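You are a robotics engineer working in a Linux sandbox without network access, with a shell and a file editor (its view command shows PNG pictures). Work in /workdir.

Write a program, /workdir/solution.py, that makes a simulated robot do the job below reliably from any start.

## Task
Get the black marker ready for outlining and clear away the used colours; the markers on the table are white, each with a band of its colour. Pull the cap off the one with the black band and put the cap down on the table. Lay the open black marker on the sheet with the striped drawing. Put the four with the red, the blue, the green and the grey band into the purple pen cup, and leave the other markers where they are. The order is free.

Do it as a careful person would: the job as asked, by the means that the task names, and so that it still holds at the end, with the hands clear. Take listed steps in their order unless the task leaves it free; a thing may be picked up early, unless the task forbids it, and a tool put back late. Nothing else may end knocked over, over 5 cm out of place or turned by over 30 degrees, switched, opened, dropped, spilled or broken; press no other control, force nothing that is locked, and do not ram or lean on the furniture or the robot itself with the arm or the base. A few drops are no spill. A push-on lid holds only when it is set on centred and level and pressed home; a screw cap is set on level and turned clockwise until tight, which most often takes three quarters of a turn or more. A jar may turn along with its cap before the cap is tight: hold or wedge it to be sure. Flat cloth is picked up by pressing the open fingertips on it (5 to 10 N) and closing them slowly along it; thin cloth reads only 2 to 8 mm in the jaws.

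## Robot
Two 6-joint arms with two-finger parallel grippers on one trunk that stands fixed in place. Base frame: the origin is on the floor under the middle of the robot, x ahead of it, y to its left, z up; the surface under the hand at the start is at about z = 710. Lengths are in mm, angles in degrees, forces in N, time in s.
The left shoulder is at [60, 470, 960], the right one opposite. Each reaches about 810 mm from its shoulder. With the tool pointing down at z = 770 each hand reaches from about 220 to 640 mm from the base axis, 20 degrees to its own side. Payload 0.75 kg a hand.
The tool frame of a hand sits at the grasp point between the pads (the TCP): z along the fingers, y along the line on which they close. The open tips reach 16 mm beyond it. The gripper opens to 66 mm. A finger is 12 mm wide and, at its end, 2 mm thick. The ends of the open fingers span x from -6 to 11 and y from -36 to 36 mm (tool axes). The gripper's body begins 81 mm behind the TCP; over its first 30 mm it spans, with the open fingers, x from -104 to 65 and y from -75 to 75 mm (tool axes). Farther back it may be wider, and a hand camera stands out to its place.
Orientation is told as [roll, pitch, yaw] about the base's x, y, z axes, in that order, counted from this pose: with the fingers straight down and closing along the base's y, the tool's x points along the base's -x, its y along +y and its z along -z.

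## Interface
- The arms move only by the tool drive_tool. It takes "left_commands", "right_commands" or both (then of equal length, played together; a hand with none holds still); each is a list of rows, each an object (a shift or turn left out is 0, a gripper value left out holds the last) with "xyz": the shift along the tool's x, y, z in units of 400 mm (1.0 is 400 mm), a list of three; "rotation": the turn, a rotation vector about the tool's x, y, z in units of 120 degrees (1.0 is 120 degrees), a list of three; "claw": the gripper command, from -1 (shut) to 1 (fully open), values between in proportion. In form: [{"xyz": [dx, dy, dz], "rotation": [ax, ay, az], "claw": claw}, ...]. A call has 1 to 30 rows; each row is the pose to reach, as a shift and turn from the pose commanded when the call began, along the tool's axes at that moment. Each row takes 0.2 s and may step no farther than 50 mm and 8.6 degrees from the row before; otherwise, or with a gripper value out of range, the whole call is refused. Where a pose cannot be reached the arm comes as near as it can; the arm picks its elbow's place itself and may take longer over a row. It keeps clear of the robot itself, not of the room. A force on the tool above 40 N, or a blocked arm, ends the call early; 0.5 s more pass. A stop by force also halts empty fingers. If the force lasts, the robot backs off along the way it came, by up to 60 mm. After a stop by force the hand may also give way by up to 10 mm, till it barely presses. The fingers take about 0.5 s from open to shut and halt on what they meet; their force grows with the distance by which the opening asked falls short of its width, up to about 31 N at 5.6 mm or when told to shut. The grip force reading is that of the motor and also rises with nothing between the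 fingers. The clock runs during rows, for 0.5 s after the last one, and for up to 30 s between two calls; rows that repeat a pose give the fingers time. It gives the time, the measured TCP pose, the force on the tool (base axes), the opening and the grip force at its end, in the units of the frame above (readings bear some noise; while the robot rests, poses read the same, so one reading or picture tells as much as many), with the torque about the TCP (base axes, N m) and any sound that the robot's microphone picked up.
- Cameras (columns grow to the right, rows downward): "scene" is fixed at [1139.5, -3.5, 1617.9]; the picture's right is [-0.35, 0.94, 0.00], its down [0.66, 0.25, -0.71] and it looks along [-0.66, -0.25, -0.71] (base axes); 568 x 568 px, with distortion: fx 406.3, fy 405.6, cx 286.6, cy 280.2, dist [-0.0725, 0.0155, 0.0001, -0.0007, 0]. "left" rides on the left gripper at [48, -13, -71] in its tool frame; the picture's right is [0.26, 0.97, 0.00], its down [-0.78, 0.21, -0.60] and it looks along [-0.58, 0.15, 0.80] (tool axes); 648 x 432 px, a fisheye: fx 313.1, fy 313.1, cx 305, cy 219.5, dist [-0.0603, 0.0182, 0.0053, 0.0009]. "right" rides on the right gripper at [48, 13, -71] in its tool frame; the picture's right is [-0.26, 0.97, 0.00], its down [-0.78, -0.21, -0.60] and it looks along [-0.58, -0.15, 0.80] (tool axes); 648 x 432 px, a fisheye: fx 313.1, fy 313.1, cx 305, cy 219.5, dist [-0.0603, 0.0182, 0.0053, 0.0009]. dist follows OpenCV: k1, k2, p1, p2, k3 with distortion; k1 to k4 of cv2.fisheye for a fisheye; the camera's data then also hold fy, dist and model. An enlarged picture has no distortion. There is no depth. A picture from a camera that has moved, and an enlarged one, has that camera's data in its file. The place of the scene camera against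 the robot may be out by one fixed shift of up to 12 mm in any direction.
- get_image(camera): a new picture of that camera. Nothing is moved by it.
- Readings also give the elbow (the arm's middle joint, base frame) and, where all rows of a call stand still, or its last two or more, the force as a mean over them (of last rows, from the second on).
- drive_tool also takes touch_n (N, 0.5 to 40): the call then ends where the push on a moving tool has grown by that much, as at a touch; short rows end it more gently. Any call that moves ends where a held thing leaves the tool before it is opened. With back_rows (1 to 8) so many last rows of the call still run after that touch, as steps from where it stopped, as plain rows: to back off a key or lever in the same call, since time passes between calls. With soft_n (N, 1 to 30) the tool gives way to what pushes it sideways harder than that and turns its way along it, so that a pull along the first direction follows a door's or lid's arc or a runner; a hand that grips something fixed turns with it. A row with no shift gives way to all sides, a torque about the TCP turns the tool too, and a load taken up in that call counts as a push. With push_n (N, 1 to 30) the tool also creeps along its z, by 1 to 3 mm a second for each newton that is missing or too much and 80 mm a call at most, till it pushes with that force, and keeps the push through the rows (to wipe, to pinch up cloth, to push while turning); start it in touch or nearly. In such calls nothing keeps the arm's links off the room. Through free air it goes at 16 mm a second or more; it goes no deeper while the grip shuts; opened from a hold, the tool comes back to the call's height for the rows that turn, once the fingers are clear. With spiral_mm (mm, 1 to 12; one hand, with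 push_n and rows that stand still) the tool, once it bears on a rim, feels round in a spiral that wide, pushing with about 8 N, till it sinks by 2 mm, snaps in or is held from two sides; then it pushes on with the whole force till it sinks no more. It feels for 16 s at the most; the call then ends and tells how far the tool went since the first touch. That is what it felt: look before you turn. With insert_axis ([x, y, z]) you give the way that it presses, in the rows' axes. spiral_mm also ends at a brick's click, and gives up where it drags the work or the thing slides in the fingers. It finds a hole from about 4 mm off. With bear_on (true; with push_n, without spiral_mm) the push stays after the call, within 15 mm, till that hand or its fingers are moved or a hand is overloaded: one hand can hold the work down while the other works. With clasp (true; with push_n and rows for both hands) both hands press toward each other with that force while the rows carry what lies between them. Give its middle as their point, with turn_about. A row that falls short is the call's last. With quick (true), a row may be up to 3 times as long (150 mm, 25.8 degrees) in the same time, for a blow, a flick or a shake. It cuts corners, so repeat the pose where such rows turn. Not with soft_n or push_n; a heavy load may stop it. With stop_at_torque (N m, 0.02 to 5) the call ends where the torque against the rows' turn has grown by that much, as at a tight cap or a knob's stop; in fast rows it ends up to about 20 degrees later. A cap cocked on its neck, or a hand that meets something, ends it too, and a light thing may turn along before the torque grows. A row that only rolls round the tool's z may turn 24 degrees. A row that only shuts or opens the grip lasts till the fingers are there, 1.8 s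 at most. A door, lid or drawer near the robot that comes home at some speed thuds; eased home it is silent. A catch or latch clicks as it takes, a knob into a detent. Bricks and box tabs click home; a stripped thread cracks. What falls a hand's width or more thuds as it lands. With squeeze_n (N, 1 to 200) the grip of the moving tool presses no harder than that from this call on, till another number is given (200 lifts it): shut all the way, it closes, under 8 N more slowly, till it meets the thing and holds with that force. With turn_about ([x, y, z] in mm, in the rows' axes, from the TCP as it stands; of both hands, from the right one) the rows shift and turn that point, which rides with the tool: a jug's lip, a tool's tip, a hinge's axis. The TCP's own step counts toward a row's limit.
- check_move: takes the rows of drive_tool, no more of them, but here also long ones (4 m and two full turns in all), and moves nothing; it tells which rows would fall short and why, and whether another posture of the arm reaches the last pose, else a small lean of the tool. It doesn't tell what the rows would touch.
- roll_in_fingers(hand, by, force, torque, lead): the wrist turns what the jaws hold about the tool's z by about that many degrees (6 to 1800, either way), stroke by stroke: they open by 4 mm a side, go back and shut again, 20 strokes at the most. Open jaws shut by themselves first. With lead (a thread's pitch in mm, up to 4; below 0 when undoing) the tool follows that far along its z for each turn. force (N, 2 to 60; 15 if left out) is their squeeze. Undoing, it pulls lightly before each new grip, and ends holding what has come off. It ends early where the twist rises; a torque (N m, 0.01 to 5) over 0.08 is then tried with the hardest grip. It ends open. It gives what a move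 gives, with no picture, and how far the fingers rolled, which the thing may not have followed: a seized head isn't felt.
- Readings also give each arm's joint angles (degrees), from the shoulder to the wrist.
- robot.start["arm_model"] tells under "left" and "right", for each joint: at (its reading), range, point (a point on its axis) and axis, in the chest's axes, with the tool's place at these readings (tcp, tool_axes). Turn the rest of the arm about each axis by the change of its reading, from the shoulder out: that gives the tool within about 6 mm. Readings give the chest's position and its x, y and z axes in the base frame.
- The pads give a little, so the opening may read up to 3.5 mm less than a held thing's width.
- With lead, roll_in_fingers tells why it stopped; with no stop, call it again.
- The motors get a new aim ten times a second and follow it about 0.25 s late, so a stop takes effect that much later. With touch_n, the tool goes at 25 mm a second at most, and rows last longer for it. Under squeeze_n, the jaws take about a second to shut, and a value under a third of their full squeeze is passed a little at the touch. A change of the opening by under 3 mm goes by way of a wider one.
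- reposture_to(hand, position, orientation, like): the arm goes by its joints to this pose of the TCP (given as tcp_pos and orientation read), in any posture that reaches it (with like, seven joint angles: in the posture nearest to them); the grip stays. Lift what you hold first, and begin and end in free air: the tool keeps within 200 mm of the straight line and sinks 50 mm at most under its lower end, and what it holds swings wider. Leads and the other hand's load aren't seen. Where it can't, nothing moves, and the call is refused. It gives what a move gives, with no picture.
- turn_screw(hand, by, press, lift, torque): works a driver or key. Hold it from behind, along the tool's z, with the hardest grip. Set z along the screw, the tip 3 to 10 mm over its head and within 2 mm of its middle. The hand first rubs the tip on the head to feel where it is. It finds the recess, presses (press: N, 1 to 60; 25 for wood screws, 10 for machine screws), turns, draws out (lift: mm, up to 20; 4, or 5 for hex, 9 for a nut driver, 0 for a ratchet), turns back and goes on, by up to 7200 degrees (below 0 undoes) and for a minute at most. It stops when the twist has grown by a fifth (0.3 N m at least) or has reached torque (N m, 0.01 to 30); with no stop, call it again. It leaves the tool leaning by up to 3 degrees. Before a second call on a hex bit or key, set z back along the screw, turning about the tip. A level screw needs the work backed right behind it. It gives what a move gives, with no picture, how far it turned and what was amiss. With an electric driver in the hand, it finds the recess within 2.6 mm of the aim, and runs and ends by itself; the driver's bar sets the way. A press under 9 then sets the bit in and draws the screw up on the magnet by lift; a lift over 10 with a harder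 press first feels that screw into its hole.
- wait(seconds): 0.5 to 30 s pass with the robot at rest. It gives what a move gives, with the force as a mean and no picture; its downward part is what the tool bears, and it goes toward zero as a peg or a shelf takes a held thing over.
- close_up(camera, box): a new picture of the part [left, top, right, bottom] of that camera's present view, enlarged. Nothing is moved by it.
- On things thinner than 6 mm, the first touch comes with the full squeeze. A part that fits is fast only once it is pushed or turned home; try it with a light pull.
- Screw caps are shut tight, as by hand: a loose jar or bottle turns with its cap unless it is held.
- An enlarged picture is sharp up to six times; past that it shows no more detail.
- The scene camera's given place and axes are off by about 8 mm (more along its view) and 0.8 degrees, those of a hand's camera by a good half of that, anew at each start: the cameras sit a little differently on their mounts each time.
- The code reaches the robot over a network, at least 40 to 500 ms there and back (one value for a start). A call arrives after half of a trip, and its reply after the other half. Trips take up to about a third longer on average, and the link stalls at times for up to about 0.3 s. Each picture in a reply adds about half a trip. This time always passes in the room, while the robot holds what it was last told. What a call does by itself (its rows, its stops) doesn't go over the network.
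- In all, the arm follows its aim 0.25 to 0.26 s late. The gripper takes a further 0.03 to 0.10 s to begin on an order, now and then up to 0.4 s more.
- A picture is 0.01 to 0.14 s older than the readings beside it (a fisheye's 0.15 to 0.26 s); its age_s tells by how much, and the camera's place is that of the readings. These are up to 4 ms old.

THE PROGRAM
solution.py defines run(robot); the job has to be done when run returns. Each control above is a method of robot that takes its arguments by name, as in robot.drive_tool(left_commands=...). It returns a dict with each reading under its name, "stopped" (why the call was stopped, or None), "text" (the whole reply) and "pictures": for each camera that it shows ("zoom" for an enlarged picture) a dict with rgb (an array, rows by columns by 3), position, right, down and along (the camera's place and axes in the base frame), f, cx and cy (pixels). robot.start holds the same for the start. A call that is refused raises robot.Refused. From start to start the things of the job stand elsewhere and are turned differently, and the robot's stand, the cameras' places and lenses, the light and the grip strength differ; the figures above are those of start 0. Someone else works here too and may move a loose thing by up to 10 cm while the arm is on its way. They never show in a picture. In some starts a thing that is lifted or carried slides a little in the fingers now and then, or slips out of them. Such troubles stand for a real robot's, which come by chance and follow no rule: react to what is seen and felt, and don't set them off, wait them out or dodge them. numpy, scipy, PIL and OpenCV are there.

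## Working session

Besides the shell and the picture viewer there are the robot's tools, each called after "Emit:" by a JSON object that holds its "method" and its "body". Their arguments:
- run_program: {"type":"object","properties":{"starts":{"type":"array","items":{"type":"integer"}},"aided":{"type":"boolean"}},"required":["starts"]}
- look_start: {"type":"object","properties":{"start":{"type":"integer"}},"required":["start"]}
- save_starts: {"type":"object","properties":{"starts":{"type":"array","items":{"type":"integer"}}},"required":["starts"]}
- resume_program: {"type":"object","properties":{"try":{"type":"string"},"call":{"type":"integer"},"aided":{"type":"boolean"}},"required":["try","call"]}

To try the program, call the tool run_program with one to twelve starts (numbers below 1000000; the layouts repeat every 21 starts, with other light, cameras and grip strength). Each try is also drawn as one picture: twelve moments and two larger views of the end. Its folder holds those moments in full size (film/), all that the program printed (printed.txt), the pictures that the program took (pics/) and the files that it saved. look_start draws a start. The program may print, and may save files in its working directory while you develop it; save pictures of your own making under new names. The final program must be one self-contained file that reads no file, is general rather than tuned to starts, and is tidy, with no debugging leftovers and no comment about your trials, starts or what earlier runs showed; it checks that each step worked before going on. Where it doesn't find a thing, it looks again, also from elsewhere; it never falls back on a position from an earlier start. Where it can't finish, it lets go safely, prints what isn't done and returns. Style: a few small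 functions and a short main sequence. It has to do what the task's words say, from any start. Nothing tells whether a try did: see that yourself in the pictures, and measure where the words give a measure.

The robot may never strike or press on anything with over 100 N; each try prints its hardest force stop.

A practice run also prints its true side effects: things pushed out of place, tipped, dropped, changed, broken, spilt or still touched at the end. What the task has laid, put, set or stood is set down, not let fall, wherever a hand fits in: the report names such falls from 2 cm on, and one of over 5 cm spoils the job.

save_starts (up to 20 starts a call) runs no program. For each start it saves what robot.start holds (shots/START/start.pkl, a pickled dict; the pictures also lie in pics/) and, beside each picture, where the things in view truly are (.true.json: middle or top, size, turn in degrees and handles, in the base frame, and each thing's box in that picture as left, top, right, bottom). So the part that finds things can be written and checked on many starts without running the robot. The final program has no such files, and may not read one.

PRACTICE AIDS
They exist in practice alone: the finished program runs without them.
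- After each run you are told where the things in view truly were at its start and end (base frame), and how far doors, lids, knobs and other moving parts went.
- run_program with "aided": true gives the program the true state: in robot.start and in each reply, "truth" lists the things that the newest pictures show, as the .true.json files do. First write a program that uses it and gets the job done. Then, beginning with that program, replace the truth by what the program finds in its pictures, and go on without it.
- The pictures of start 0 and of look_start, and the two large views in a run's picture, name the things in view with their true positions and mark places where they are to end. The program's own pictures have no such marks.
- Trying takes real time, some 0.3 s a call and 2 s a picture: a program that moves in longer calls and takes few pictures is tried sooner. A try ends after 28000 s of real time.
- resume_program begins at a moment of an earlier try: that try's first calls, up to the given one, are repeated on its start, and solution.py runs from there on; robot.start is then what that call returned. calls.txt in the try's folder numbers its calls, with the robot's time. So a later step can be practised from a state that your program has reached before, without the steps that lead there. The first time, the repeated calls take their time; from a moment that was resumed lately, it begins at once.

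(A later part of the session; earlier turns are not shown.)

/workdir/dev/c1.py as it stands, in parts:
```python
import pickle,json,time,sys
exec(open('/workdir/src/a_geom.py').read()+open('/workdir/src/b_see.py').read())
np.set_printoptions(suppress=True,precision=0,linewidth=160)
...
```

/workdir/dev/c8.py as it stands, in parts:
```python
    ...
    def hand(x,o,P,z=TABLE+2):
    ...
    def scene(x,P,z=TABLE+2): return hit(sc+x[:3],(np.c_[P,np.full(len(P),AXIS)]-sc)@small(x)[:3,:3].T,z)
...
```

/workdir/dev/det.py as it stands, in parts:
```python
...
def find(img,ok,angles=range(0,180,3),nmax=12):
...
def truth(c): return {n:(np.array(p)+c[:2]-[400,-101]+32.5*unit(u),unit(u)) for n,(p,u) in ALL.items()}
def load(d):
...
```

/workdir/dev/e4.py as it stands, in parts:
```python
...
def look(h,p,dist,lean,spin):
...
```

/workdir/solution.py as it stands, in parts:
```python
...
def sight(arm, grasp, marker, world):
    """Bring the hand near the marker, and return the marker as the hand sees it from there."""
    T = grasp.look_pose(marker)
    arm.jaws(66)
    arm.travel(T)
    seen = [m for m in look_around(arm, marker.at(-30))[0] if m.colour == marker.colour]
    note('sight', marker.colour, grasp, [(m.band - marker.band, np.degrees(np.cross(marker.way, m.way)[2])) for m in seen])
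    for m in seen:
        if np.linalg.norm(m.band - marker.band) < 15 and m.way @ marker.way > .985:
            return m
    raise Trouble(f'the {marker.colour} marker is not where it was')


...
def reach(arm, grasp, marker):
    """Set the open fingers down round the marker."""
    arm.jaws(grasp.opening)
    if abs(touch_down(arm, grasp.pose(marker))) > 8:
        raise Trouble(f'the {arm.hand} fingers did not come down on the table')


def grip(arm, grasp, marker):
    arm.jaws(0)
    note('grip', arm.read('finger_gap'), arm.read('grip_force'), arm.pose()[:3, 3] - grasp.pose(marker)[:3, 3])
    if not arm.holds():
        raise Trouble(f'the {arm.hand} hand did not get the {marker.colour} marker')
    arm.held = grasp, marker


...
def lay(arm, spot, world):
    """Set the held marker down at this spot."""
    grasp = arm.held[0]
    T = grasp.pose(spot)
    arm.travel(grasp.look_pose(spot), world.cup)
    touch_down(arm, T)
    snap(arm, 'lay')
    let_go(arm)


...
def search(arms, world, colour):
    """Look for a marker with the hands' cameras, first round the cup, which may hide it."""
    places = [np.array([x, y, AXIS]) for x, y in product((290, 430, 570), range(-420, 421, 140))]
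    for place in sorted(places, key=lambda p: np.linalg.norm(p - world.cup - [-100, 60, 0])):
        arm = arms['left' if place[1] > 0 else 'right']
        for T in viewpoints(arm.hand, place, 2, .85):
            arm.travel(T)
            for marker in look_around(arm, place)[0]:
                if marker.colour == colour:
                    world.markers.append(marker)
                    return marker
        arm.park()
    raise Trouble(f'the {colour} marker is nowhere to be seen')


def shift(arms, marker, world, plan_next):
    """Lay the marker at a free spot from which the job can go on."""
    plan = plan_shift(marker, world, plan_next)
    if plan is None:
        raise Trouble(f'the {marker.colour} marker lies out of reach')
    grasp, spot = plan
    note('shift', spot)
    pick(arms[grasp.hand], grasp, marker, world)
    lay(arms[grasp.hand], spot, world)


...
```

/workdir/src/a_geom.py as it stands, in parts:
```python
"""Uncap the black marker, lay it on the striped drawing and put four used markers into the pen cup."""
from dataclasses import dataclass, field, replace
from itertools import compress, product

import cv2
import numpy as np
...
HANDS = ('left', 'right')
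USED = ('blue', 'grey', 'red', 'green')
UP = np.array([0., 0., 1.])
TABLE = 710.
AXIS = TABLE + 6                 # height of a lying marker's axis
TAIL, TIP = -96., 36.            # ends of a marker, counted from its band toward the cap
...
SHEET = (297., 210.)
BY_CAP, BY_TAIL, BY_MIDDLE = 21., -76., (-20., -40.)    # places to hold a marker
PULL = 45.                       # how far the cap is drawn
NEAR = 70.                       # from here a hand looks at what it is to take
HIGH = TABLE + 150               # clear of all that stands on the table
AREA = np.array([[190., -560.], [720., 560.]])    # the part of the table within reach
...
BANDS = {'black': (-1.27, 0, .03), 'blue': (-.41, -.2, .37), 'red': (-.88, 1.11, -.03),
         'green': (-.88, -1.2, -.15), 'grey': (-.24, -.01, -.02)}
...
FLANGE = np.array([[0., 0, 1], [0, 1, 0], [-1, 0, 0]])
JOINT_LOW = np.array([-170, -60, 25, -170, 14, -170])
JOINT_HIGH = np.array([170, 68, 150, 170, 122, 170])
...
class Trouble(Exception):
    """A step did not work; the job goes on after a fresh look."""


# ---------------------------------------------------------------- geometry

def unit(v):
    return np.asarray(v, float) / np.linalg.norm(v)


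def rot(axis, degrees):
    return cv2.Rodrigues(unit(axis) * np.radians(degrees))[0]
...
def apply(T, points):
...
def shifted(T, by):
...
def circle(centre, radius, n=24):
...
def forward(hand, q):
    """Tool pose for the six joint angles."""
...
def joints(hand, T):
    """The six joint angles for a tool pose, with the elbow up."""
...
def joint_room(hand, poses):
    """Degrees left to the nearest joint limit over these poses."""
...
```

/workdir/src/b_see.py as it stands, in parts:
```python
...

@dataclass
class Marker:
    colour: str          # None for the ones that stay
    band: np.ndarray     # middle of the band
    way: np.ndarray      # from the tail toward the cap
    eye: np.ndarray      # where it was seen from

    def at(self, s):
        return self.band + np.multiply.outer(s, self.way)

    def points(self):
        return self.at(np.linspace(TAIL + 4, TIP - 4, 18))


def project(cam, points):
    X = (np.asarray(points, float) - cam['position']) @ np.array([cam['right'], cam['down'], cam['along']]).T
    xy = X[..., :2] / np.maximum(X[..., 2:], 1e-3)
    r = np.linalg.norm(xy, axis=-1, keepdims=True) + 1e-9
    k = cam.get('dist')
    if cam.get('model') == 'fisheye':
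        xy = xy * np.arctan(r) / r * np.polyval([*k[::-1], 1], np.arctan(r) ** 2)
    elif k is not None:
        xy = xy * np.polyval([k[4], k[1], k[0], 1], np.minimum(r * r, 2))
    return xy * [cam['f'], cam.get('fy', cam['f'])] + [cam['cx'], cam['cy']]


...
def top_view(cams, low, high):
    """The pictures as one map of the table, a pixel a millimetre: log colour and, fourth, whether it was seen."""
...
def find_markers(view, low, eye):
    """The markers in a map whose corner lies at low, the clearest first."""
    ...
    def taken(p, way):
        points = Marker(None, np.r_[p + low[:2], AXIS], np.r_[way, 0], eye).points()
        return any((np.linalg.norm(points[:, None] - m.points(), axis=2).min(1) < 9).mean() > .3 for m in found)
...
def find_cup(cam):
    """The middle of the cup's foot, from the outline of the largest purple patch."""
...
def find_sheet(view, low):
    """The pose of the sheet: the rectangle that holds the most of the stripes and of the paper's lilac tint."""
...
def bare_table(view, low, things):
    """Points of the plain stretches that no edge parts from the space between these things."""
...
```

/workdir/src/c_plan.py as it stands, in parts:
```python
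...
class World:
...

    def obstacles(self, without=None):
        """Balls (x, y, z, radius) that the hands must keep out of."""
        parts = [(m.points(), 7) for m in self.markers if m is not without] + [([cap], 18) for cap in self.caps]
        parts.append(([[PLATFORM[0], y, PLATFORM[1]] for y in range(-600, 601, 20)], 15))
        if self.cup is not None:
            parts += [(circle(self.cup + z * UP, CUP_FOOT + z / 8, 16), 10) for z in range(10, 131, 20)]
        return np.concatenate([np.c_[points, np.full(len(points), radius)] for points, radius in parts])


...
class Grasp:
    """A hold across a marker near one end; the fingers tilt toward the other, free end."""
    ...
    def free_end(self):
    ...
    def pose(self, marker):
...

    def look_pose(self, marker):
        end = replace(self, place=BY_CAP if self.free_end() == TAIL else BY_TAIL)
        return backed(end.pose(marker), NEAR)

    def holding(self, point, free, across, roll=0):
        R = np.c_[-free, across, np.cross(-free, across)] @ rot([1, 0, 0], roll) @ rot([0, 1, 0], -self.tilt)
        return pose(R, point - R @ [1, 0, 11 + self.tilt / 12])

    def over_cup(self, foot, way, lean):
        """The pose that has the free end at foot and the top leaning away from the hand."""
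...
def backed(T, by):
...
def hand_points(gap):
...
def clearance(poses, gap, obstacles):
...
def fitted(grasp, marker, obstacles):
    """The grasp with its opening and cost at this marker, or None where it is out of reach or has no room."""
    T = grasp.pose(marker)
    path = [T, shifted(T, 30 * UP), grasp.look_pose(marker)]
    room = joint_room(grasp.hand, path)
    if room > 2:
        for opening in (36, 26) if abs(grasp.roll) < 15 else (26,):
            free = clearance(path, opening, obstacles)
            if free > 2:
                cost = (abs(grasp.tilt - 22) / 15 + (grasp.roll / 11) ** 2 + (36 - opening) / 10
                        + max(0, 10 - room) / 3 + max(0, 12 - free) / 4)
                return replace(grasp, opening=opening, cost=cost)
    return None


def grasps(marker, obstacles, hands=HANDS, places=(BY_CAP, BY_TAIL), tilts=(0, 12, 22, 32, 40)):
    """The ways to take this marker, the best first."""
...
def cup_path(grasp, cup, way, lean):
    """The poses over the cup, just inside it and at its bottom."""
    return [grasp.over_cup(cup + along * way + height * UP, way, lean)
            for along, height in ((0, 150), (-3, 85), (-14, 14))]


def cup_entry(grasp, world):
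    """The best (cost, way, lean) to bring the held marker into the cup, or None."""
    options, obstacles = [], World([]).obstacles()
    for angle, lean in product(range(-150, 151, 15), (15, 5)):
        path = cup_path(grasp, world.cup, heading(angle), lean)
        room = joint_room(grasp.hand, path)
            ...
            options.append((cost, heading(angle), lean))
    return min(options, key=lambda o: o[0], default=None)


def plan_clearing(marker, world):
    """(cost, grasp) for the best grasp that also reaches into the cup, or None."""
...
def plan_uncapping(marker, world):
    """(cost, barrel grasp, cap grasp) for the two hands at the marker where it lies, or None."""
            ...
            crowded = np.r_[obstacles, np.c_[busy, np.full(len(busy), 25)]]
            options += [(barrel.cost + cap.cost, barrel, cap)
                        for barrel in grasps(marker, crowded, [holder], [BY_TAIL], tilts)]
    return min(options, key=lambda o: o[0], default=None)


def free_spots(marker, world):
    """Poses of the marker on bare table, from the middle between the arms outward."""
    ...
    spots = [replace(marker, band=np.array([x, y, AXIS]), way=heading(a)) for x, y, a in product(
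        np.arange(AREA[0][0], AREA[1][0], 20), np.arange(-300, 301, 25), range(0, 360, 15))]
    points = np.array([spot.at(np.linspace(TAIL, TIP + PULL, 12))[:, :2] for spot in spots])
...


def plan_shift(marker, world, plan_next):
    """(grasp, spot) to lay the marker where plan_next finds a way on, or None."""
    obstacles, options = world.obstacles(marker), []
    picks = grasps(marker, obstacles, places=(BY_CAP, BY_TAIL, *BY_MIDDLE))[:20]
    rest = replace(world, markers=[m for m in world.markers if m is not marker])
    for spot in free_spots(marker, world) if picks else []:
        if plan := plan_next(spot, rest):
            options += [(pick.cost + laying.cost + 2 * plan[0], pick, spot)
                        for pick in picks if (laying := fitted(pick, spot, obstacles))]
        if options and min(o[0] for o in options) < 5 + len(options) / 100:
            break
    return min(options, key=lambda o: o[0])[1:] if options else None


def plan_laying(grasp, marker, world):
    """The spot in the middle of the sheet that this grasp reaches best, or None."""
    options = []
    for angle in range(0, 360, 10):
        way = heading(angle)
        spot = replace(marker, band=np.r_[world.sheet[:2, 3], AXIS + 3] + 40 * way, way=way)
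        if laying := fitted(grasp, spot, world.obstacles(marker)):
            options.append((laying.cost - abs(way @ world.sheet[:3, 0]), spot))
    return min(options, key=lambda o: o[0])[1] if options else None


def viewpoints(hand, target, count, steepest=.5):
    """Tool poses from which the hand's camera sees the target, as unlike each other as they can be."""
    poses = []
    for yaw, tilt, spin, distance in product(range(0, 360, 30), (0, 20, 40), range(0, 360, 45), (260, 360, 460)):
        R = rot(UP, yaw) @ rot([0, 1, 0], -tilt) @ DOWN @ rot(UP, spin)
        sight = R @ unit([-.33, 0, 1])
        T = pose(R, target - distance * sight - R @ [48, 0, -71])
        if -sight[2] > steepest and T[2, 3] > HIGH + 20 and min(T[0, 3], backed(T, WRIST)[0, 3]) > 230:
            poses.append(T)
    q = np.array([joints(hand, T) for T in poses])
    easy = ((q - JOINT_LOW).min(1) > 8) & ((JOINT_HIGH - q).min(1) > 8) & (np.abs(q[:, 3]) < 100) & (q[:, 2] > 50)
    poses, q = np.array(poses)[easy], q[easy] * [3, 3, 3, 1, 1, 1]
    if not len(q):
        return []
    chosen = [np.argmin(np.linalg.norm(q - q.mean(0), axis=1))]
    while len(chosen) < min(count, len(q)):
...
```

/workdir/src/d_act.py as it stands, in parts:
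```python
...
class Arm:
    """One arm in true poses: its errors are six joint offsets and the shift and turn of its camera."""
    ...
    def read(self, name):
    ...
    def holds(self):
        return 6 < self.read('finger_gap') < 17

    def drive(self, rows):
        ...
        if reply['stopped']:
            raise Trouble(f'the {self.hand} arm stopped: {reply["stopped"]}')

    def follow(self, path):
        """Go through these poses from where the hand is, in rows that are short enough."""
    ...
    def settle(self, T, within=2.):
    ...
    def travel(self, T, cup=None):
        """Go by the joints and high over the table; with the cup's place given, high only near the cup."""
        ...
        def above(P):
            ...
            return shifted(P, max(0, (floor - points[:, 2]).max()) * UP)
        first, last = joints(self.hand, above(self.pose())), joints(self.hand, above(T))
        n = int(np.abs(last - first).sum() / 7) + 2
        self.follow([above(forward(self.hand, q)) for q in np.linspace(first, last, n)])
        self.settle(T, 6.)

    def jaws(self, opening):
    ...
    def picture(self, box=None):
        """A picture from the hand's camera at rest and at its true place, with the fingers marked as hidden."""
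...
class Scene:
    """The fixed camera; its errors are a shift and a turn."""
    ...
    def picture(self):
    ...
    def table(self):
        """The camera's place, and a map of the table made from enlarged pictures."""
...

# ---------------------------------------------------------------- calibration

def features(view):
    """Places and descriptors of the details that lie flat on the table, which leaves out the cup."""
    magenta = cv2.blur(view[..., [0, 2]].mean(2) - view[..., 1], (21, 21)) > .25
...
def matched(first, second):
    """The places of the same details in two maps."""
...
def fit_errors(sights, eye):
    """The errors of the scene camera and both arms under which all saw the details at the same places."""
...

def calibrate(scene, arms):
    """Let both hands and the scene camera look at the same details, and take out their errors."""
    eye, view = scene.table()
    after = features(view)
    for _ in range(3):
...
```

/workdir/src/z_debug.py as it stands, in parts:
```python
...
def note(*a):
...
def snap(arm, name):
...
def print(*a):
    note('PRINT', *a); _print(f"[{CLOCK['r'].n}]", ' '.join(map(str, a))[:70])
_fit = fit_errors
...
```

View /tmp/v.png

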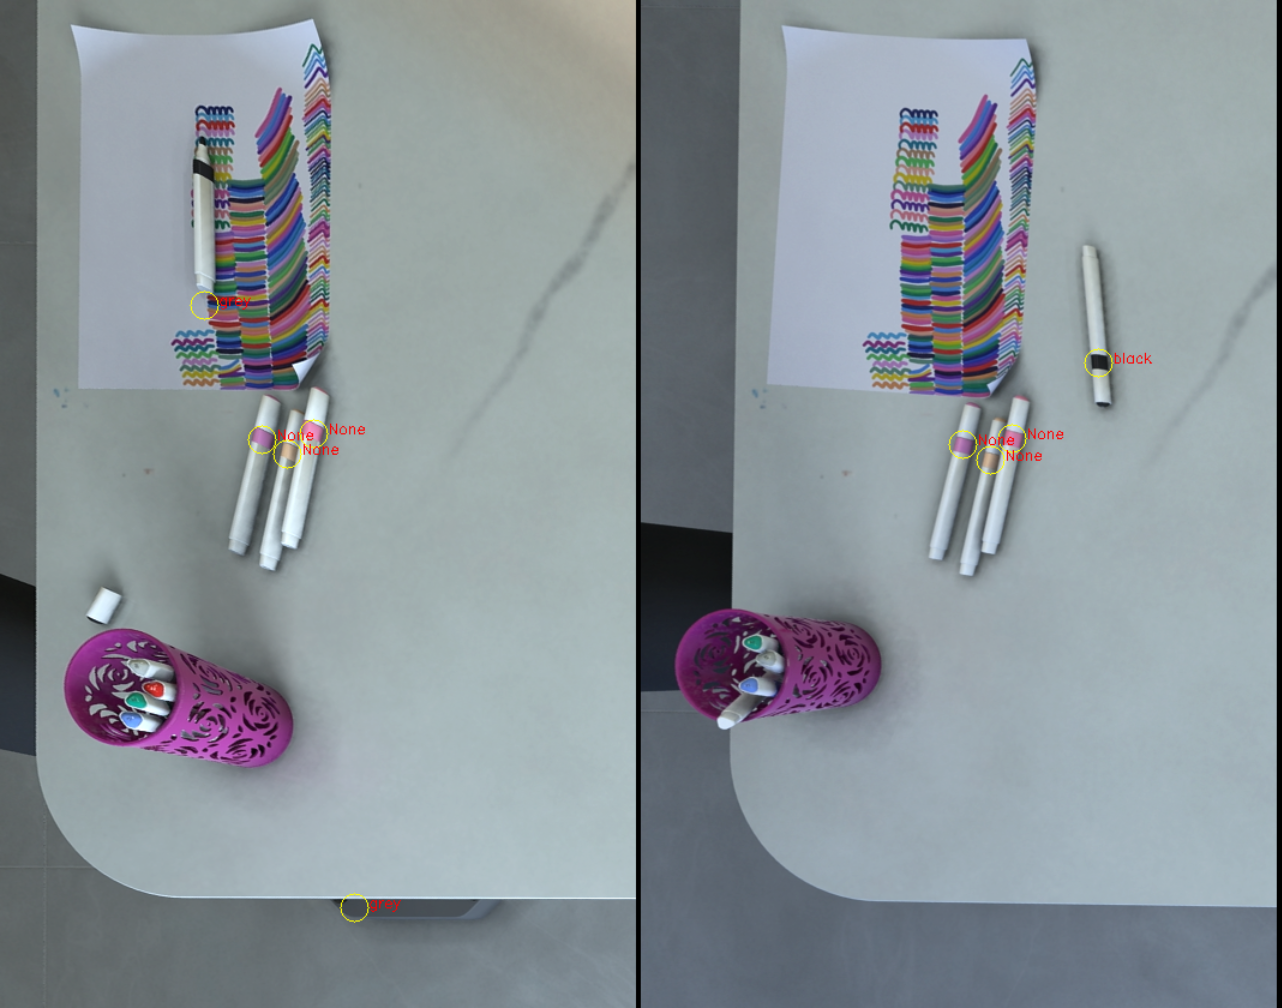

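```bash
cd /workdir; python3 - <<'EOF'
p='src/a_geom.py';s=open(p).read()
s=s.replace("NEAR = 70.                       # from here a hand looks at what it is to take\n","")
s=s.replace("JOINT_LOW = np.array([-170, -60, 25,","JOINT_LOW = np.array([-170, -60, 36,")
s=s.replace("from dataclasses import dataclass, field, replace","from dataclasses import dataclass, field, replace\nfrom functools import partial")
open(p,'w').write(s)

p='src/c_plan.py';s=open(p).read()
a=s.index("@dataclass\nclass World");b=s.index("    def obstacles")
s=s[:a]+'''@dataclass
class World:
    markers: list
    cup: np.ndarray = None       # middle of its foot
    sheet: np.ndarray = None     # pose
    table: np.ndarray = None     # x and y of places that are known to be table
    cap: np.ndarray = None       # where the black cap was left
    put: set = field(default_factory=set)    # the colours that were set down where they belong

'''+s[b:]
s=s.replace('''        parts = [(m.points(), 7) for m in self.markers if m is not without] + [([cap], 18) for cap in self.caps]
''','''        parts = [(m.points(), 7) for m in self.markers if m is not without]
''').replace('''        if self.cup is not None:
''','''        if self.cap is not None:
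            parts.append(([self.cap], 18))
        if self.cup is not None:
''')
a=s.index("    def look_pose(");b=s.index("    def holding(")
s=s[:a]+s[b:]
s=s.replace("path = [T, shifted(T, 30 * UP), grasp.look_pose(marker)]","path = [shifted(T, height * UP) for height in (0, 30, 65, 100)]").replace("room = joint_room(grasp.hand, path)\n    if room > 2:\n        for opening","room = joint_room(grasp.hand, path[::2])\n    if room > 2:\n        for opening")
s=s.replace('''"""The poses over the cup, just inside it and at its bottom."""''','''"""The poses over the cup and at its bottom."""''').replace('''    return [grasp.over_cup(cup + along * way + height * UP, way, lean)
            for along, height in ((0, 150), (-3, 85), (-14, 14))]''','''    return [grasp.over_cup(foot, way, lean) for foot in (cup + 150 * UP, cup + 18 * UP - 15 * way)]''')
a=s.index("def plan_shift(");b=s.index("def viewpoints(")
s=s[:a]+'''def plan_shift(marker, world, plan_next):
    """(grasp, spot) to lay the marker where plan_next finds a way on, or None."""
    obstacles, options = world.obstacles(marker), []
    picks = grasps(marker, obstacles, places=(BY_TAIL, *BY_MIDDLE) + (BY_CAP,) * marker.capped)[:24]
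    rest = replace(world, markers=[m for m in world.markers if m is not marker])
    for spot in free_spots(marker, world) if picks else []:
        ways = [(pick.cost + laying.cost, pick) for pick in picks if (laying := fitted(pick, spot, obstacles))]
        if ways and (plan := plan_next(spot, rest)):
            cost, pick = min(ways, key=itemgetter(0))
            options.append((cost + 2 * plan[0], pick, spot))
        if options and min(o[0] for o in options) < 4 + len(options) / 5:
            break
    return min(options, key=itemgetter(0))[1:] if options else None


def sheet_spot(grasp, marker, world):
    """(cost, spot) in the middle of the sheet that this grasp reaches best, or None."""
    options, obstacles = [], world.obstacles(marker)
    for way in circle(0, 1):
        spot = replace(marker, band=np.r_[world.sheet[:2, 3], AXIS] + 35 * way, way=way)
        if laying := fitted(grasp, spot, obstacles):
            options.append((laying.cost + abs(way @ world.sheet[:3, 1]), spot))
    return min(options, key=itemgetter(0), default=None)


def plan_laying(marker, world):
    """(cost, grasp) for the best grasp of the open marker that also reaches the sheet, or None."""
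    options = [(grasp.cost + spot[0], grasp)
               for grasp in grasps(marker, world.obstacles(marker), places=(BY_TAIL, *BY_MIDDLE))[:12]
               if (spot := sheet_spot(grasp, marker, world))]
    return min(options, key=itemgetter(0), default=None)


def look_poses(grasp, marker, world):
    """Poses from which the hand's camera looks along the marker, first from the end that the hand is to take."""
    near = -44 * np.sign(grasp.free_end())
    poses = [backed(Grasp(grasp.hand, place, tilt, 0).pose(marker), 75 + 2 * tilt)
             for place, tilt in product((near, -near), (12, 25, 40))]
    return [T for T in poses if joint_room(grasp.hand, [T]) > 2 and clearance([T], 66, world.obstacles()) > 15]


'''+s[b:]
s=s.replace("key=lambda o: o[0]","key=itemgetter(0)")
s=s.replace("np.arange(AREA[0][0], AREA[1][0], 20), np.arange(-300, 301, 25), range(0, 360, 15))]","np.arange(*AREA[:, 0], 25), np.arange(-300, 301, 25), range(0, 360, 20))]")
s=s.replace('''            options += [(barrel.cost + cap.cost, barrel, cap)
                        for barrel in grasps(marker, crowded, [holder], [BY_TAIL], tilts)]
''','''            options += [(barrel.cost + cap.cost, barrel, cap)
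                        for barrel in grasps(marker, crowded, [holder], [BY_TAIL], tilts)]
''')
open(p,'w').write(s)
p='src/a_geom.py';s=open(p).read()
s=s.replace("from itertools import compress, product\n","from itertools import compress, product\nfrom operator import itemgetter\n")
open(p,'w').write(s)

p='src/b_see.py';s=open(p).read()
s=s.replace('''    eye: np.ndarray      # where it was seen from
''','''    capped: bool = True
''').replace('''        return self.at(np.linspace(TAIL + 4, TIP - 4, 18))
''','''        return self.at(np.linspace(TAIL + 4, TIP - 4, 18))

    def lies_like(self, other):
        return np.linalg.norm(self.band - other.band) < 15 and self.way @ other.way > .985
''').replace("np.r_[way, 0], eye)","np.r_[way, 0])")
open(p,'w').write(s)

p='src/d_act.py';s=open(p).read()
s=s.replace('''        first, last = joints(self.hand, above(self.pose())), joints(self.hand, above(T))
        n = int(np.abs(last - first).sum() / 7) + 2
        self.follow([above(forward(self.hand, q)) for q in np.linspace(first, last, n)])
        self.settle(T, 6.)
''','''        for tries_left in (2, 1, 0):
            first, last = joints(self.hand, above(self.pose())), joints(self.hand, above(T))
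            n = int(np.abs(last - first).sum() / 7) + 2
            try:
                self.follow([above(forward(self.hand, q)) for q in np.linspace(first, last, n)])
                return self.settle(T, 5.)
            except Stopped:          # the friction of a stretched arm can read like a push
                if not tries_left or self.read('joint angles')[3] > 70:
                    raise

    def rise(self, by):
        self.follow([shifted(self.pose(), by * UP)])

    def lower(self, top, bottom, step):
        """Go down from top toward bottom till the hand is there or rests on something; return the height left."""
        self.settle(top)
        slope = (top - bottom)[:3, 3] / (top - bottom)[2, 3]
        heights, pushes = [self.pose()[2, 3] - bottom[2, 3]], []
        while heights[-1] > 1.5:
            aim = bottom[:3, 3] + slope * max(heights[-1] - step, 0)
            self.follow([pose(bottom[:3, :3], [*(aim + self.pose()[:3, 3])[:2] / 2, aim[2]])])
            heights.append(self.pose()[2, 3] - bottom[2, 3])
            pushes.append(self.read('force')[2])
            if pushes[-1] > np.median(pushes) + 4 or len(heights) > 4 and heights[-4] - heights[-1] < 1.2:
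                self.rise(5)
                break
        note('lower', np.array(heights[-5:]), np.array(pushes[-4:]), self.pose()[:3, 3] - bottom[:3, 3], self.read('force'))
        return heights[-1]
''').replace('''raise Trouble(f'the {self.hand} arm stopped: {reply["stopped"]}')''','''raise Stopped(f'the {self.hand} arm {reply["stopped"]}')''')
s=s.replace('''def calibrate(scene, arms):
    """Let both hands and the scene camera look at the same details, and take out their errors."""
''','''def calibrate(rig):
    """Let both hands and the scene camera look at the same details, and take out their errors."""
''')
a=s.index("    eye, view = scene.table()\n    after")
s=s[:a]+'''    rig.park()
    eye, view = rig.scene.table()
    before, sights = features(view), []
    for arm in rig.arms.values():
        for T in viewpoints(arm.hand, np.median(before[0], axis=0), 7):
            arm.travel(T)
            cam = arm.picture([130, 0, 480, 300])
            pairs = matched(features(top_view([cam], *AREA)), before)
            if len(pairs):
                sights.append((arm.hand, arm.pose(), cam['position'], pairs))
        arm.park()
    again = matched(before, features(rig.scene.table()[1]))
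    if len(again) < len(before[0]) / 4 or np.abs(again[:, 0] - again[:, 1]).mean() > 1:
        raise Trouble('something was moved while the cameras were compared')
    errors, misfit = fit_errors(sights, eye)
    note('calibration', errors, misfit, [len(s[3]) for s in sights], len(again), len(before[0]))
    if misfit > .8 or any(sum(sight[0] == hand for sight in sights) < 4 for hand in HANDS):
        raise Trouble('the cameras do not agree')
    rig.scene.errors, rig.arms['left'].errors, rig.arms['right'].errors = np.split(errors, [6, 18])
    return True
'''
s=s.replace('''

# ---------------------------------------------------------------- calibration
''','''

class Rig:
    """The scene camera, both arms and what is known of the table."""

    def __init__(self, robot):
        readings = dict(robot.start)
        self.arms = {hand: Arm(robot, hand, readings) for hand in HANDS}
        self.robot, self.scene, self.world = robot, Scene(robot), World([])

    def park(self):
        for arm in self.arms.values():
            arm.park()


# ---------------------------------------------------------------- calibration
''')
open(p,'w').write(s)
p='src/a_geom.py';s=open(p).read()
s=s.replace('''the job goes on after a fresh look."""
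''','''the job goes on after a fresh look."""


class Stopped(Trouble):
    """The robot ended a move early."""


class Lost(Trouble):
    """No camera finds a thing."""
''')
open(p,'w').write(s)
EOF
cat > src/e_job.py <<'EOF'


# ---------------------------------------------------------------- looking

def markers_in(cam, middle):
    """The markers that a hand's picture shows round this place."""
    low = np.round(middle[:2]) - 190
    return find_markers(top_view([cam], low, low + 380), low, cam['position'])


def of_colour(colour, markers):
    return next((m for m in markers if m.colour == colour), None)


def search(rig, name, find):
    """Look over the table with the hands' cameras, first at what the cup hides from the scene camera."""
    places = [np.array([x, y, AXIS]) for x, y in product((290, 430, 570), range(-420, 421, 140))]
    if rig.world.cup is not None:
        behind = rig.world.cup + 110 * unit((rig.world.cup - rig.scene.picture()['position']) * [1, 1, 0])
        places = [behind, *sorted(places, key=lambda place: np.linalg.norm(place - behind))]
    for place in places:
        arm = rig.arms['left' if place[1] > 0 else 'right']
        for T in viewpoints(arm.hand, place, 3, .85):
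            arm.jaws(66)
            arm.travel(T)
            found = find(arm.picture(), place)
            note('search', name, place, found)
            if found is not None:
                arm.park()
                return found
        arm.park()
    raise Lost(f'the {name} is nowhere to be seen')


def survey(rig):
    """Take stock of the table, with the arms out of the scene camera's way."""
    rig.park()
    world, (eye, view) = rig.world, rig.scene.table()
    world.markers, world.cup = find_markers(view, AREA[0], eye), rig.scene.cup()
    world.sheet = find_sheet(view, AREA[0])
    if world.cup is None:
        world.cup = search(rig, 'cup', lambda cam, _: find_cup(cam))
    if world.sheet is None:
        world.sheet = search(rig, 'sheet', lambda cam, _: find_sheet(top_view([cam], *AREA), AREA[0]))
    if world.table is None:
        things = np.vstack([world.cup, world.sheet[:3, 3], *(m.points() for m in world.markers)])[:, :2]
        world.table = np.r_[things, bare_table(view, AREA[0], things)]
    note('world', [(m.colour, m.band[:2]) for m in world.markers], world.sheet[:2, 3], world.cup)


def locate(rig, colour):
    """The marker of this colour, from the last survey or else from a search."""
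    if not of_colour(colour, rig.world.markers):
        rig.world.markers.append(
            search(rig, f'{colour} marker', lambda cam, place: of_colour(colour, markers_in(cam, place))))
    return of_colour(colour, rig.world.markers)


def sight(rig, grasp, marker):
    """The marker as this hand sees it from near by, or else as the scene camera sees it once more."""
    arm = rig.arms[grasp.hand]
    arm.jaws(66)
    for T in look_poses(grasp, marker, rig.world)[:3]:
        arm.travel(T)
        seen = markers_in(arm.picture(), marker.at(-30))
        note('sight', marker.colour, grasp, [(m.colour, m.band - marker.band, np.degrees(np.cross(marker.way, m.way)[2])) for m in seen if m.colour == marker.colour or m.lies_like(marker)])
        if found := of_colour(marker.colour, [m for m in seen if m.lies_like(marker)]):
            return found
    survey(rig)
    found = of_colour(marker.colour, rig.world.markers)
    if marker.colour in rig.world.put or not found or not found.lies_like(marker):
        raise Trouble(f'the {marker.colour} marker is not where it was')
    return found


# ---------------------------------------------------------------- handling

def touch_down(rig, grasp, marker):
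    """Bring the hand down at the marker's place till it rests there."""
    arm, T = rig.arms[grasp.hand], grasp.pose(marker)
    arm.travel(shifted(T, 110 * UP), rig.world.cup)
    cup = rig.scene.cup()
    if cup is not None and np.linalg.norm(cup - rig.world.cup) > 20:
        raise Trouble('the cup was moved')
    arm.settle(shifted(T, 35 * UP), 3.)
    arm.lower(shifted(T, 18 * UP), shifted(T, -12 * UP), 2.5)
    return apply(arm.pose(), hand_points(arm.read('finger_gap')))[:, 2].min() - TABLE


def take(rig, grasp, marker):
    """Set the open fingers on the table round the marker and shut them."""
    arm = rig.arms[grasp.hand]
    arm.jaws(grasp.opening)
    height = touch_down(rig, grasp, marker)
    note('tips', height)
    if not -12 < height < 6:
        raise Trouble(f'the {arm.hand} fingers did not come down on the table')
    arm.jaws(0)
    note('grip', arm.read('finger_gap'), arm.read('grip_force'), arm.pose()[:3, 3] - grasp.pose(marker)[:3, 3])
    if not arm.holds():
        raise Trouble(f'the {arm.hand} hand did not get the {marker.colour} marker')
    arm.held = grasp, marker


def pick(rig, grasp, marker):
    take(rig, grasp, sight(rig, grasp, marker))
    rig.arms[grasp.hand].rise(35)


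def let_go(arm):
    arm.held = None
    arm.jaws(max(28, arm.read('finger_gap')))
    arm.rise(45)


def lay(rig, grasp, spot):
    """Set the held marker down at this spot."""
    height = touch_down(rig, grasp, spot)
    note('tips', height)
    snap(rig.arms[grasp.hand], 'lay')
    let_go(rig.arms[grasp.hand])


def shift(rig, marker, plan_next):
    """Lay the marker at a free spot from which the job can go on."""
    plan = plan_shift(marker, rig.world, plan_next)
    if plan is None:
        raise Trouble(f'the {marker.colour} marker lies out of reach')
    grasp, spot = plan
    note('shift', spot)
    pick(rig, grasp, marker)
    lay(rig, grasp, spot)


def put_in_cup(rig, grasp):
    """Stand the held marker in the cup, after a last look at where the cup is."""
    arm, world = rig.arms[grasp.hand], rig.world
    for _ in range(4):
        entry = cup_entry(grasp, world)
        if entry is None:
            break
        arm.travel(cup_path(grasp, world.cup, *entry[1:])[0], world.cup)
        cup = rig.scene.cup()
        note('cup', entry, None if cup is None else cup - world.cup)
        if cup is None:
            break
        moved, world.cup = np.linalg.norm(cup - world.cup) > 10, cup
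        snap(arm, 'over')
        if not moved and arm.lower(*cup_path(grasp, cup, *entry[1:]), 6) < 30:
            arm.held = None
            arm.jaws(28)
            arm.follow([shifted(backed(arm.pose(), 35), 15 * UP)])
            snap(arm, 'out')
            return
    raise Trouble('the marker could not be brought into the cup')


def pull_cap(rig, barrel, cap, marker):
    """Hold the marker down by its tail, draw the cap off with the other hand and leave the cap on the table."""
    holder, puller = rig.arms[barrel.hand], rig.arms[cap.hand]
    seen = sight(rig, cap, marker)
    puller.park()
    take(rig, barrel, sight(rig, barrel, marker))
    take(rig, cap, seen)
    start = puller.pose()
    puller.follow([shifted(start, s * seen.way + UP) for s in np.linspace(0, PULL, 16)[1:]])
    puller.settle(shifted(start, PULL * seen.way + UP), 4.)
    note('pull', puller.pose()[:3, 3] - start[:3, 3], puller.read('force'), puller.read('finger_gap'), holder.read('finger_gap'))
    snap(puller, 'pulled')
    if not holder.holds():
        holder.held = None
        raise Trouble('the marker came along with its cap')
    rig.world.cap = seen.at(BY_CAP + PULL)
    let_go(puller)
    puller.park()
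    holder.rise(35)


def recover(rig):
    """Lay back what is held, and lift the hands clear."""
    for arm in rig.arms.values():
        with suppress(Trouble, rig.robot.Refused):
            if arm.held and arm.pose()[2, 3] > TABLE + 35:
                rig.world.cup = next((cup for cup in (rig.scene.cup(), rig.world.cup) if cup is not None), None)
                lay(rig, *arm.held)
            elif arm.pose()[2, 3] < HIGH:
                let_go(arm)


# ---------------------------------------------------------------- the job

def clear_away(colour, rig):
    """One go at putting this marker into the cup; True once it was put there and is off the table."""
    survey(rig)
    if colour in rig.world.put and not of_colour(colour, rig.world.markers):
        return True
    marker = locate(rig, colour)
    if plan := plan_clearing(marker, rig.world):
        pick(rig, plan[1], marker)
        rig.world.put.discard(colour)
        put_in_cup(rig, plan[1])
        rig.world.put.add(colour)
    else:
        shift(rig, marker, plan_clearing)
    return False


def make_ready(rig):
    """One go at uncapping the black marker and laying it on the sheet; True once it is seen lying there."""
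    survey(rig)
    world, marker = rig.world, locate(rig, 'black')
    on_sheet = np.abs(apply(np.linalg.inv(world.sheet), marker.points())[:, :2]) < np.divide(SHEET, 2) - 20
    if 'black' in world.put and on_sheet.all():
        return True
    world.put.discard('black')
    planner = plan_uncapping if world.cap is None else plan_laying
    plan = planner(marker, world)
    if plan is None:
        shift(rig, marker, planner)
        return False
    (pull_cap if world.cap is None else pick)(rig, *plan[1:], marker)
    spot = sheet_spot(plan[1], marker, world)
    if spot is None:
        raise Trouble('the sheet is out of reach')
    lay(rig, plan[1], spot[1])
    world.put.add('black')
    return False


def persist(rig, step):
    """Repeat a step till it finds its work done."""
    for _ in range(8):
        try:
            if step(rig):
                return True
        except (Trouble, rig.robot.Refused) as trouble:
            print(trouble)
            recover(rig)
            if isinstance(trouble, Lost):
                break
    return False


def run(robot):
    rig = Rig(robot)
    steps = {f'put the {colour} marker into the cup': partial(clear_away, colour) for colour in USED}
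    steps['uncap the black marker and lay it on the sheet'] = make_ready
    calibrated = persist(rig, calibrate)
    for name, step in steps.items():
        print('Done:' if calibrated and persist(rig, step) else 'Not done:', name)
    with suppress(Trouble, robot.Refused):
        rig.park()
EOF
sed -i 's/^from dataclasses import/from contextlib import suppress\nfrom dataclasses import/' src/a_geom.py
sed -i "s/note('PRINT', \*a); _print/note('PRINT', \*a)\n    if a[0] != 'Done:': _print/" src/z_debug.py
cat > dev/d1.py <<'EOF'
import pickle,json,time,sys
exec(''.join(open(f'/workdir/src/{n}.py').read() for n in('a_geom','b_see','c_plan')))
import det
from multiprocessing import Pool
np.set_printoptions(suppress=True,precision=0,linewidth=160)
def world(i):
    tr=json.load(open(f'/workdir/shots/{i}/pics/000_scene.true.json'));tr={t['name']:t for t in (tr if isinstance(tr,list) else tr['things'])}
    T=det.truth(np.array(tr['mauve marker']['centre']))
    M=[Marker(n if n in BANDS else None,np.r_[p,AXIS],np.r_[u,0]) for n,(p,u) in T.items()]
    return World(M,np.r_[tr['pen cup']['centre'][:2],TABLE],pose(rot(UP,94),tr['striped drawing']['centre']),np.array(tr['mauve marker']['centre'][:2])-[400,-101]+np.array([[250,-450],[700,-450],[700,100],[600,215],[320,215],[250,150]]))
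g2s=lambda g:f"{g.hand[0]}{g.place:.0f}/{g.tilt}/{g.roll}/{g.opening}"
def job(i):
    w=world(i);out=f'{i} cup {w.cup[:2]}';t0=time.time()
    for c in USED:
        m=next(m for m in w.markers if m.colour==c);p=plan_clearing(m,w)
        if p: out+=f' |{c[:3]} {g2s(p[1])} c{p[0]:.0f} L{len(look_poses(p[1],m,w))}'
        else:
            s=plan_shift(m,w,plan_clearing);out+=f' |{c[:3]} '+('NONE' if not s else f'SHIFT {g2s(s[0])} {s[1].band[:2]}')
        w.markers=[x for x in w.markers if x is not m]
    m=next(m for m in w.markers if m.colour=='black');s=plan_shift(m,w,plan_uncapping)
    if s:
        w.markers=[x for x in w.markers if x is not m];u=plan_uncapping(s[1],w);l=sheet_spot(u[1],s[1],w)
        out+=f' |blk {g2s(s[0])} {s[1].band[:2]} c{u[0]:.0f} {g2s(u[1])} {g2s(u[2])} L{len(look_poses(u[1],s[1],w))}{len(look_poses(u[2],s[1],w))} {l is not None}'
    else: out+=' |black NONE'
    return out+f' {time.time()-t0:.0f}s'
if __name__=='__main__':
    for o in Pool(2).imap(job,range(21)): print(o)
EOF
cd dev; time python3 d1.py
```

```text
0 cup [418. 108.] |blu r21/22/0/36 c3 L3 |gre r21/22/0/36 c1 L3 |red r21/12/0/36 c2 L2 |gre l21/32/0/36 c1 L3 |blk r-76/22/0/36 [290. -25.] c2 r-76/40/0/36 l21/22/0/36 L33 True 4s
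1 cup [402. 154.] |blu r21/22/0/36 c6 L3 |gre r21/22/12/36 c4 L3 |red l21/12/0/36 c2 L1 |gre l21/22/0/36 c1 L3 |blk r-76/32/0/36 [515. 100.] c5 r-76/32/0/36 l21/32/-12/36 L21 True 16s
2 cup [343.  47.] |blu r21/32/0/36 c3 L2 |gre r21/32/12/36 c3 L2 |red r-76/22/0/36 c1 L1 |gre l21/22/0/36 c1 L3 |blk r-76/32/0/36 [490. 100.] c2 r-76/40/0/36 l21/22/0/36 L23 True 5s
3 cup [411. 197.] |blu l21/32/0/36 c4 L3 |gre SHIFT l-40/22/0/36 [540. -25.] |red l21/12/0/36 c1 L1 |gre l21/22/0/36 c1 L3 |blk r-76/22/0/36 [290.  50.] c4 r-76/22/0/36 l21/40/0/36 L34 True 4s
4 cup [392. 176.] |blu l21/32/0/36 c4 L3 |gre l-76/22/12/36 c4 L2 |red SHIFT r-40/22/0/36 [315. 100.] |gre l21/22/0/36 c1 L3 |blk r-76/22/0/36 [515.   0.] c5 r-76/32/0/36 l21/32/-12/36 L32 True 13s
5 cup [441. 123.] |blu r21/22/0/36 c5 L3 |gre r21/22/12/36 c4 L2 |red l-76/22/12/36 c2 L0 |gre l21/22/0/36 c0 L3 |blk r-76/22/0/36 [340. -50.] c2 r-76/40/0/36 l21/22/0/36 L33 True 2s
6 cup [394. 103.] |blu r21/22/0/36 c2 L3 |gre r21/22/0/36 c1 L3 |red r21/12/0/36 c2 L1 |gre l21/32/0/36 c1 L3 |blk r-76/22/0/36 [515.  75.] c4 r-76/32/0/36 l21/32/-12/36 L10 True 14s
7 cup [400. 180.] |blu l21/32/0/36 c4 L3 |gre l-76/22/12/36 c5 L1 |red l21/12/12/36 c5 L1 |gre l21/22/0/36 c1 L3 |blk r-76/22/0/36 [290. 150.] c5 r-76/32/0/36 l21/40/12/36 L33 True 12s
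8 cup [433. 143.] |blu r21/22/0/36 c6 L3 |gre r21/22/12/36 c4 L3 |red l21/12/0/36 c2 L1 |gre l21/22/0/36 c1 L4 |blk r-76/22/0/36 [290.   0.] c3 r-76/32/0/36 l21/32/12/36 L33 True 3s
9 cup [398.  94.] |blu r21/22/0/36 c3 L1 |gre r21/22/12/36 c2 L3 |red SHIFT r-40/22/0/36 [315.  25.] |gre l21/22/0/36 c1 L4 |blk r-76/22/0/36 [290.  75.] c3 r-76/22/0/36 l21/40/0/36 L21 True 3s
10 cup [430.  98.] |blu r21/22/0/36 c3 L3 |gre r21/22/12/36 c2 L3 |red r21/12/22/26 c10 L1 |gre l21/22/0/36 c1 L4 |blk r-76/22/0/36 [315. 100.] c2 r-76/22/0/36 l21/40/0/36 L23 True 2s
11 cup [406. 127.] |blu r21/12/-12/36 c5 L3 |gre r21/32/12/36 c3 L3 |red r21/12/12/36 c5 L1 |gre l21/22/0/36 c1 L3 |blk r-76/22/0/36 [315. 150.] c4 r-76/22/0/36 l21/40/0/36 L13 True 5s
12 cup [448. 149.] |blu l21/40/12/36 c6 L2 |gre r21/22/12/36 c6 L3 |red l21/12/0/36 c2 L2 |gre l21/22/0/36 c1 L6 |blk r-76/22/0/36 [315. 100.] c2 r-76/22/0/36 l21/40/0/36 L34 True 3s
13 cup [407. 116.] |blu r21/22/0/36 c5 L3 |gre r21/22/12/36 c3 L3 |red r21/12/22/26 c10 L1 |gre l21/22/0/36 c1 L3 |blk r-76/22/0/36 [290. 100.] c3 r-76/32/0/36 l21/40/12/36 L33 True 4s
14 cup [388.  80.] |blu r21/22/0/36 c2 L3 |gre r21/22/0/36 c1 L3 |red r21/12/12/36 c4 L1 |gre l21/32/0/36 c1 L3 |blk r-76/22/0/36 [490.  75.] c2 r-76/32/0/36 l21/32/0/36 L22 True 2s
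15 cup [445. 173.] |blu l21/40/12/36 c6 L2 |gre r21/22/12/36 c7 L3 |red l21/22/-12/36 c1 L2 |gre l21/22/0/36 c1 L6 |blk r-76/22/0/36 [290.  25.] c3 r-76/32/0/36 l21/32/12/36 L33 True 3s
16 cup [278.  83.] |blu r21/22/0/36 c4 L2 |gre l-76/40/0/36 c2 L2 |red r21/12/12/36 c7 L0 |gre l21/32/0/36 c1 L4 |blk r-76/22/0/36 [490.   0.] c2 r-76/32/0/36 l21/32/0/36 L33 True 3s
17 cup [416. 118.] |blu r21/12/0/36 c4 L3 |gre r21/32/0/36 c2 L3 |red r21/12/0/36 c2 L2 |gre l21/32/0/36 c1 L3 |blk r-76/22/0/36 [290. -25.] c2 r-76/40/0/36 l21/22/0/36 L33 True 4s
18 cup [432. 113.] |blu r21/12/-12/36 c5 L3 |gre r21/32/12/36 c3 L3 |red r21/12/12/36 c5 L1 |gre l21/22/0/36 c1 L4 |blk r-76/22/0/36 [315. 100.] c2 r-76/22/0/36 l21/40/0/36 L23 True 2s
19 cup [305.  87.] |blu r21/22/0/36 c4 L2 |gre l-76/40/0/36 c2 L2 |red SHIFT l-40/22/0/36 [465.  25.] |gre l21/32/0/36 c2 L4 |blk r-76/22/0/36 [490.   0.] c2 r-76/32/0/36 l21/32/0/36 L33 True 4s
20 cup [423. 125.] |blu r21/12/-12/36 c5 L3 |gre r21/22/12/36 c4 L3 |red l21/12/0/36 c4 L1 |gre l21/22/0/36 c1 L3 |blk r-76/22/0/36 [315. 100.] c3 r-76/22/0/36 l21/40/0/36 L33 True 3s
real	0m56.980s
user	1m50.854s
sys	0m0.323s
```

```bash
cd /workdir; sed -i 's/for place, tilt in product((near, -near), (12, 25, 40))\]/for place, tilt in product((near, -near), (12, 25, 0, 40))]/' src/c_plan.py; cat dev/c9.py dev/c1.py; grep -n "def truth" -A12 dev/det.py; ls -la /tmp/V.pkl
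```

```text
from c1 import *
from multiprocessing import Pool
V=pickle.load(open(sys.argv[1] if len(sys.argv)>1 else '/tmp/V.pkl','rb'))
def job(i):
    cv2.setNumThreads(1)
    s,kind,v,low,eye,T=V[i];v=v.astype(np.float32);M=find_markers(v,low,eye);out=[]
    def tile(p,u,txt):
        t=cv2.resize(np.uint8(np.clip(np.exp(strip(v,p-low,u,-115,55,18)[...,:3])-8,0,255)),None,fx=2,fy=2);cv2.putText(t,f'{i} {s}{kind[0]} '+txt,(2,10),0,.38,(255,255,0),1);return t
    used=set()
    for n,(p,u) in T.items():
        hit=[j for j,m in enumerate(M) if np.linalg.norm(m.band[:2]-p)<11 and m.way[:2]@u>.98]
        sight=eye-np.r_[p,AXIS];vis=strip(v,p-low,u,-96,36,8)[...,3].mean()>.99 and np.abs(p-low-np.array(v.shape[1::-1])/2).max()<max(v.shape)/2-60 and np.linalg.norm(sight[:2])<2*sight[2]
        if hit:
            m=M[hit[0]];used.add(hit[0]);d=m.band[:2]-p
            if m.colour==(n if n in BANDS else None): out.append(('ok',kind,n,(d@u,np.cross([*u,0],[*d,0])[2],57.3*np.cross([*u,0],m.way)[2])))
            else: out.append(('wrong',kind,n,tile(m.band[:2],m.way[:2],f'{n} as {m.colour}')))
        elif vis: out.append(('miss',kind,n,tile(p,u,'miss '+n)))
    for j,m in enumerate(M):
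        if j not in used: out.append(('false',kind,m.colour,tile(m.band[:2],m.way[:2],f'false {m.colour}')))
    return out
if __name__=='__main__':
    R=sum(Pool(2).map(job,range(len(V))),[])
    from collections import Counter
    for k in('scene','plain','hover'):
        print(k,sorted(Counter((r[0],r[2] if r[0]!='ok' else '') for r in R if r[1]==k).items(),key=str))
        E=np.array([r[3] for r in R if r[0]=='ok' and r[1]==k and r[2] in BANDS])
        if len(E): print('   err p50,90,100',np.round(np.percentile(np.abs(E),[50,90,100],axis=0).T,1).tolist())
    tiles=[r[3] for r in sorted([r for r in R if r[0]!='ok'],key=lambda r:(r[0],r[1]))][:64];tiles+=[tiles[0]*0]*(-len(tiles)%4)
    cv2.imwrite('/tmp/o.png',np.vstack([np.hstack(tiles[k:k+4]) for k in range(0,len(tiles),4)])[...,::-1])
import pickle,json,time,sys
exec(open('/workdir/src/a_geom.py').read()+open('/workdir/src/b_see.py').read())
np.set_printoptions(suppress=True,precision=0,linewidth=160)
if __name__=='__main__':
  low,high=np.array([190,-560]),np.array([720,420]);tiles=[]
  for i in range(21):
    s=pickle.load(open(f'/workdir/shots/{i}/start.pkl','rb'));c=s['pictures']['scene']
    tr=json.load(open(f'/workdir/shots/{i}/pics/000_scene.true.json'));tr={t['name']:t for t in (tr if isinstance(tr,list) else tr['things'])}
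    cup=find_cup(c,low,high);v=top_view([c],low,high);sh=find_sheet(v,low)
    print(i,'cup',None if cup is None else cup-tr['pen cup']['centre']+[0,0,49],'sheet',None if sh is None else (sh[:3,3]-tr['striped drawing']['centre'],sh[:2,0]*100))
    im=np.uint8(np.clip(np.exp(v[...,:3])-8,0,255)).copy()
    if sh is not None: cv2.polylines(im,[np.int32(apply(sh,[[148,105,0],[-148,105,0],[-148,-105,0],[148,-105,0]])[:,:2]-low)],True,(255,255,0),2)
    if cup is not None: cv2.circle(im,tuple(np.int32(cup[:2]-low)),33,(0,255,0),2)
    tiles.append(cv2.resize(im,None,fx=.38,fy=.38,interpolation=cv2.INTER_AREA))
  cv2.imwrite('/tmp/o.png',np.vstack([np.hstack(tiles[k:k+7]) for k in (0,7,14)])[...,::-1])
69:def truth(c): return {n:(np.array(p)+c[:2]-[400,-101]+32.5*unit(u),unit(u)) for n,(p,u) in ALL.items()}
70-def load(d):
71-    log=pickle.load(open(f'/workdir/runs/{d}/log.pkl','rb'));t=log[-1][1]
72-    scene=[p['zoom'] for k,r,p in log if k=='zoom_scene'];hand=[]
73-    for k,r,p in log:
74-        if k in('zoom_left','zoom_right') or (k=='pic' and 'scene' not in p):
75-            h=k[5:] if k!='pic' else list(p)[0];c=dict(list(p.values())[0]);T=read_pose(r,h)
76-            c['hidden']=(finger_mask(c,T,r[h+'_finger_gap'],45)&(c['rgb'].max(-1)<85))|(c['rgb'].max(-1)<2)
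77-            hand.append((h,'zoom' if k!='pic' else 'plain' if T[2,3]>830 else 'hover',c,r))
78-    return t,scene,hand
79-def draw(img,ms,text=True):
80-    im=np.ascontiguousarray(np.clip(img*1.2,0,255).astype(np.uint8));o=np.array(im.shape[1::-1])/2
81-    for m in ms:
-rw-r--r-- 1 agent agent 190611636 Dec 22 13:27 /tmp/V.pkl
```

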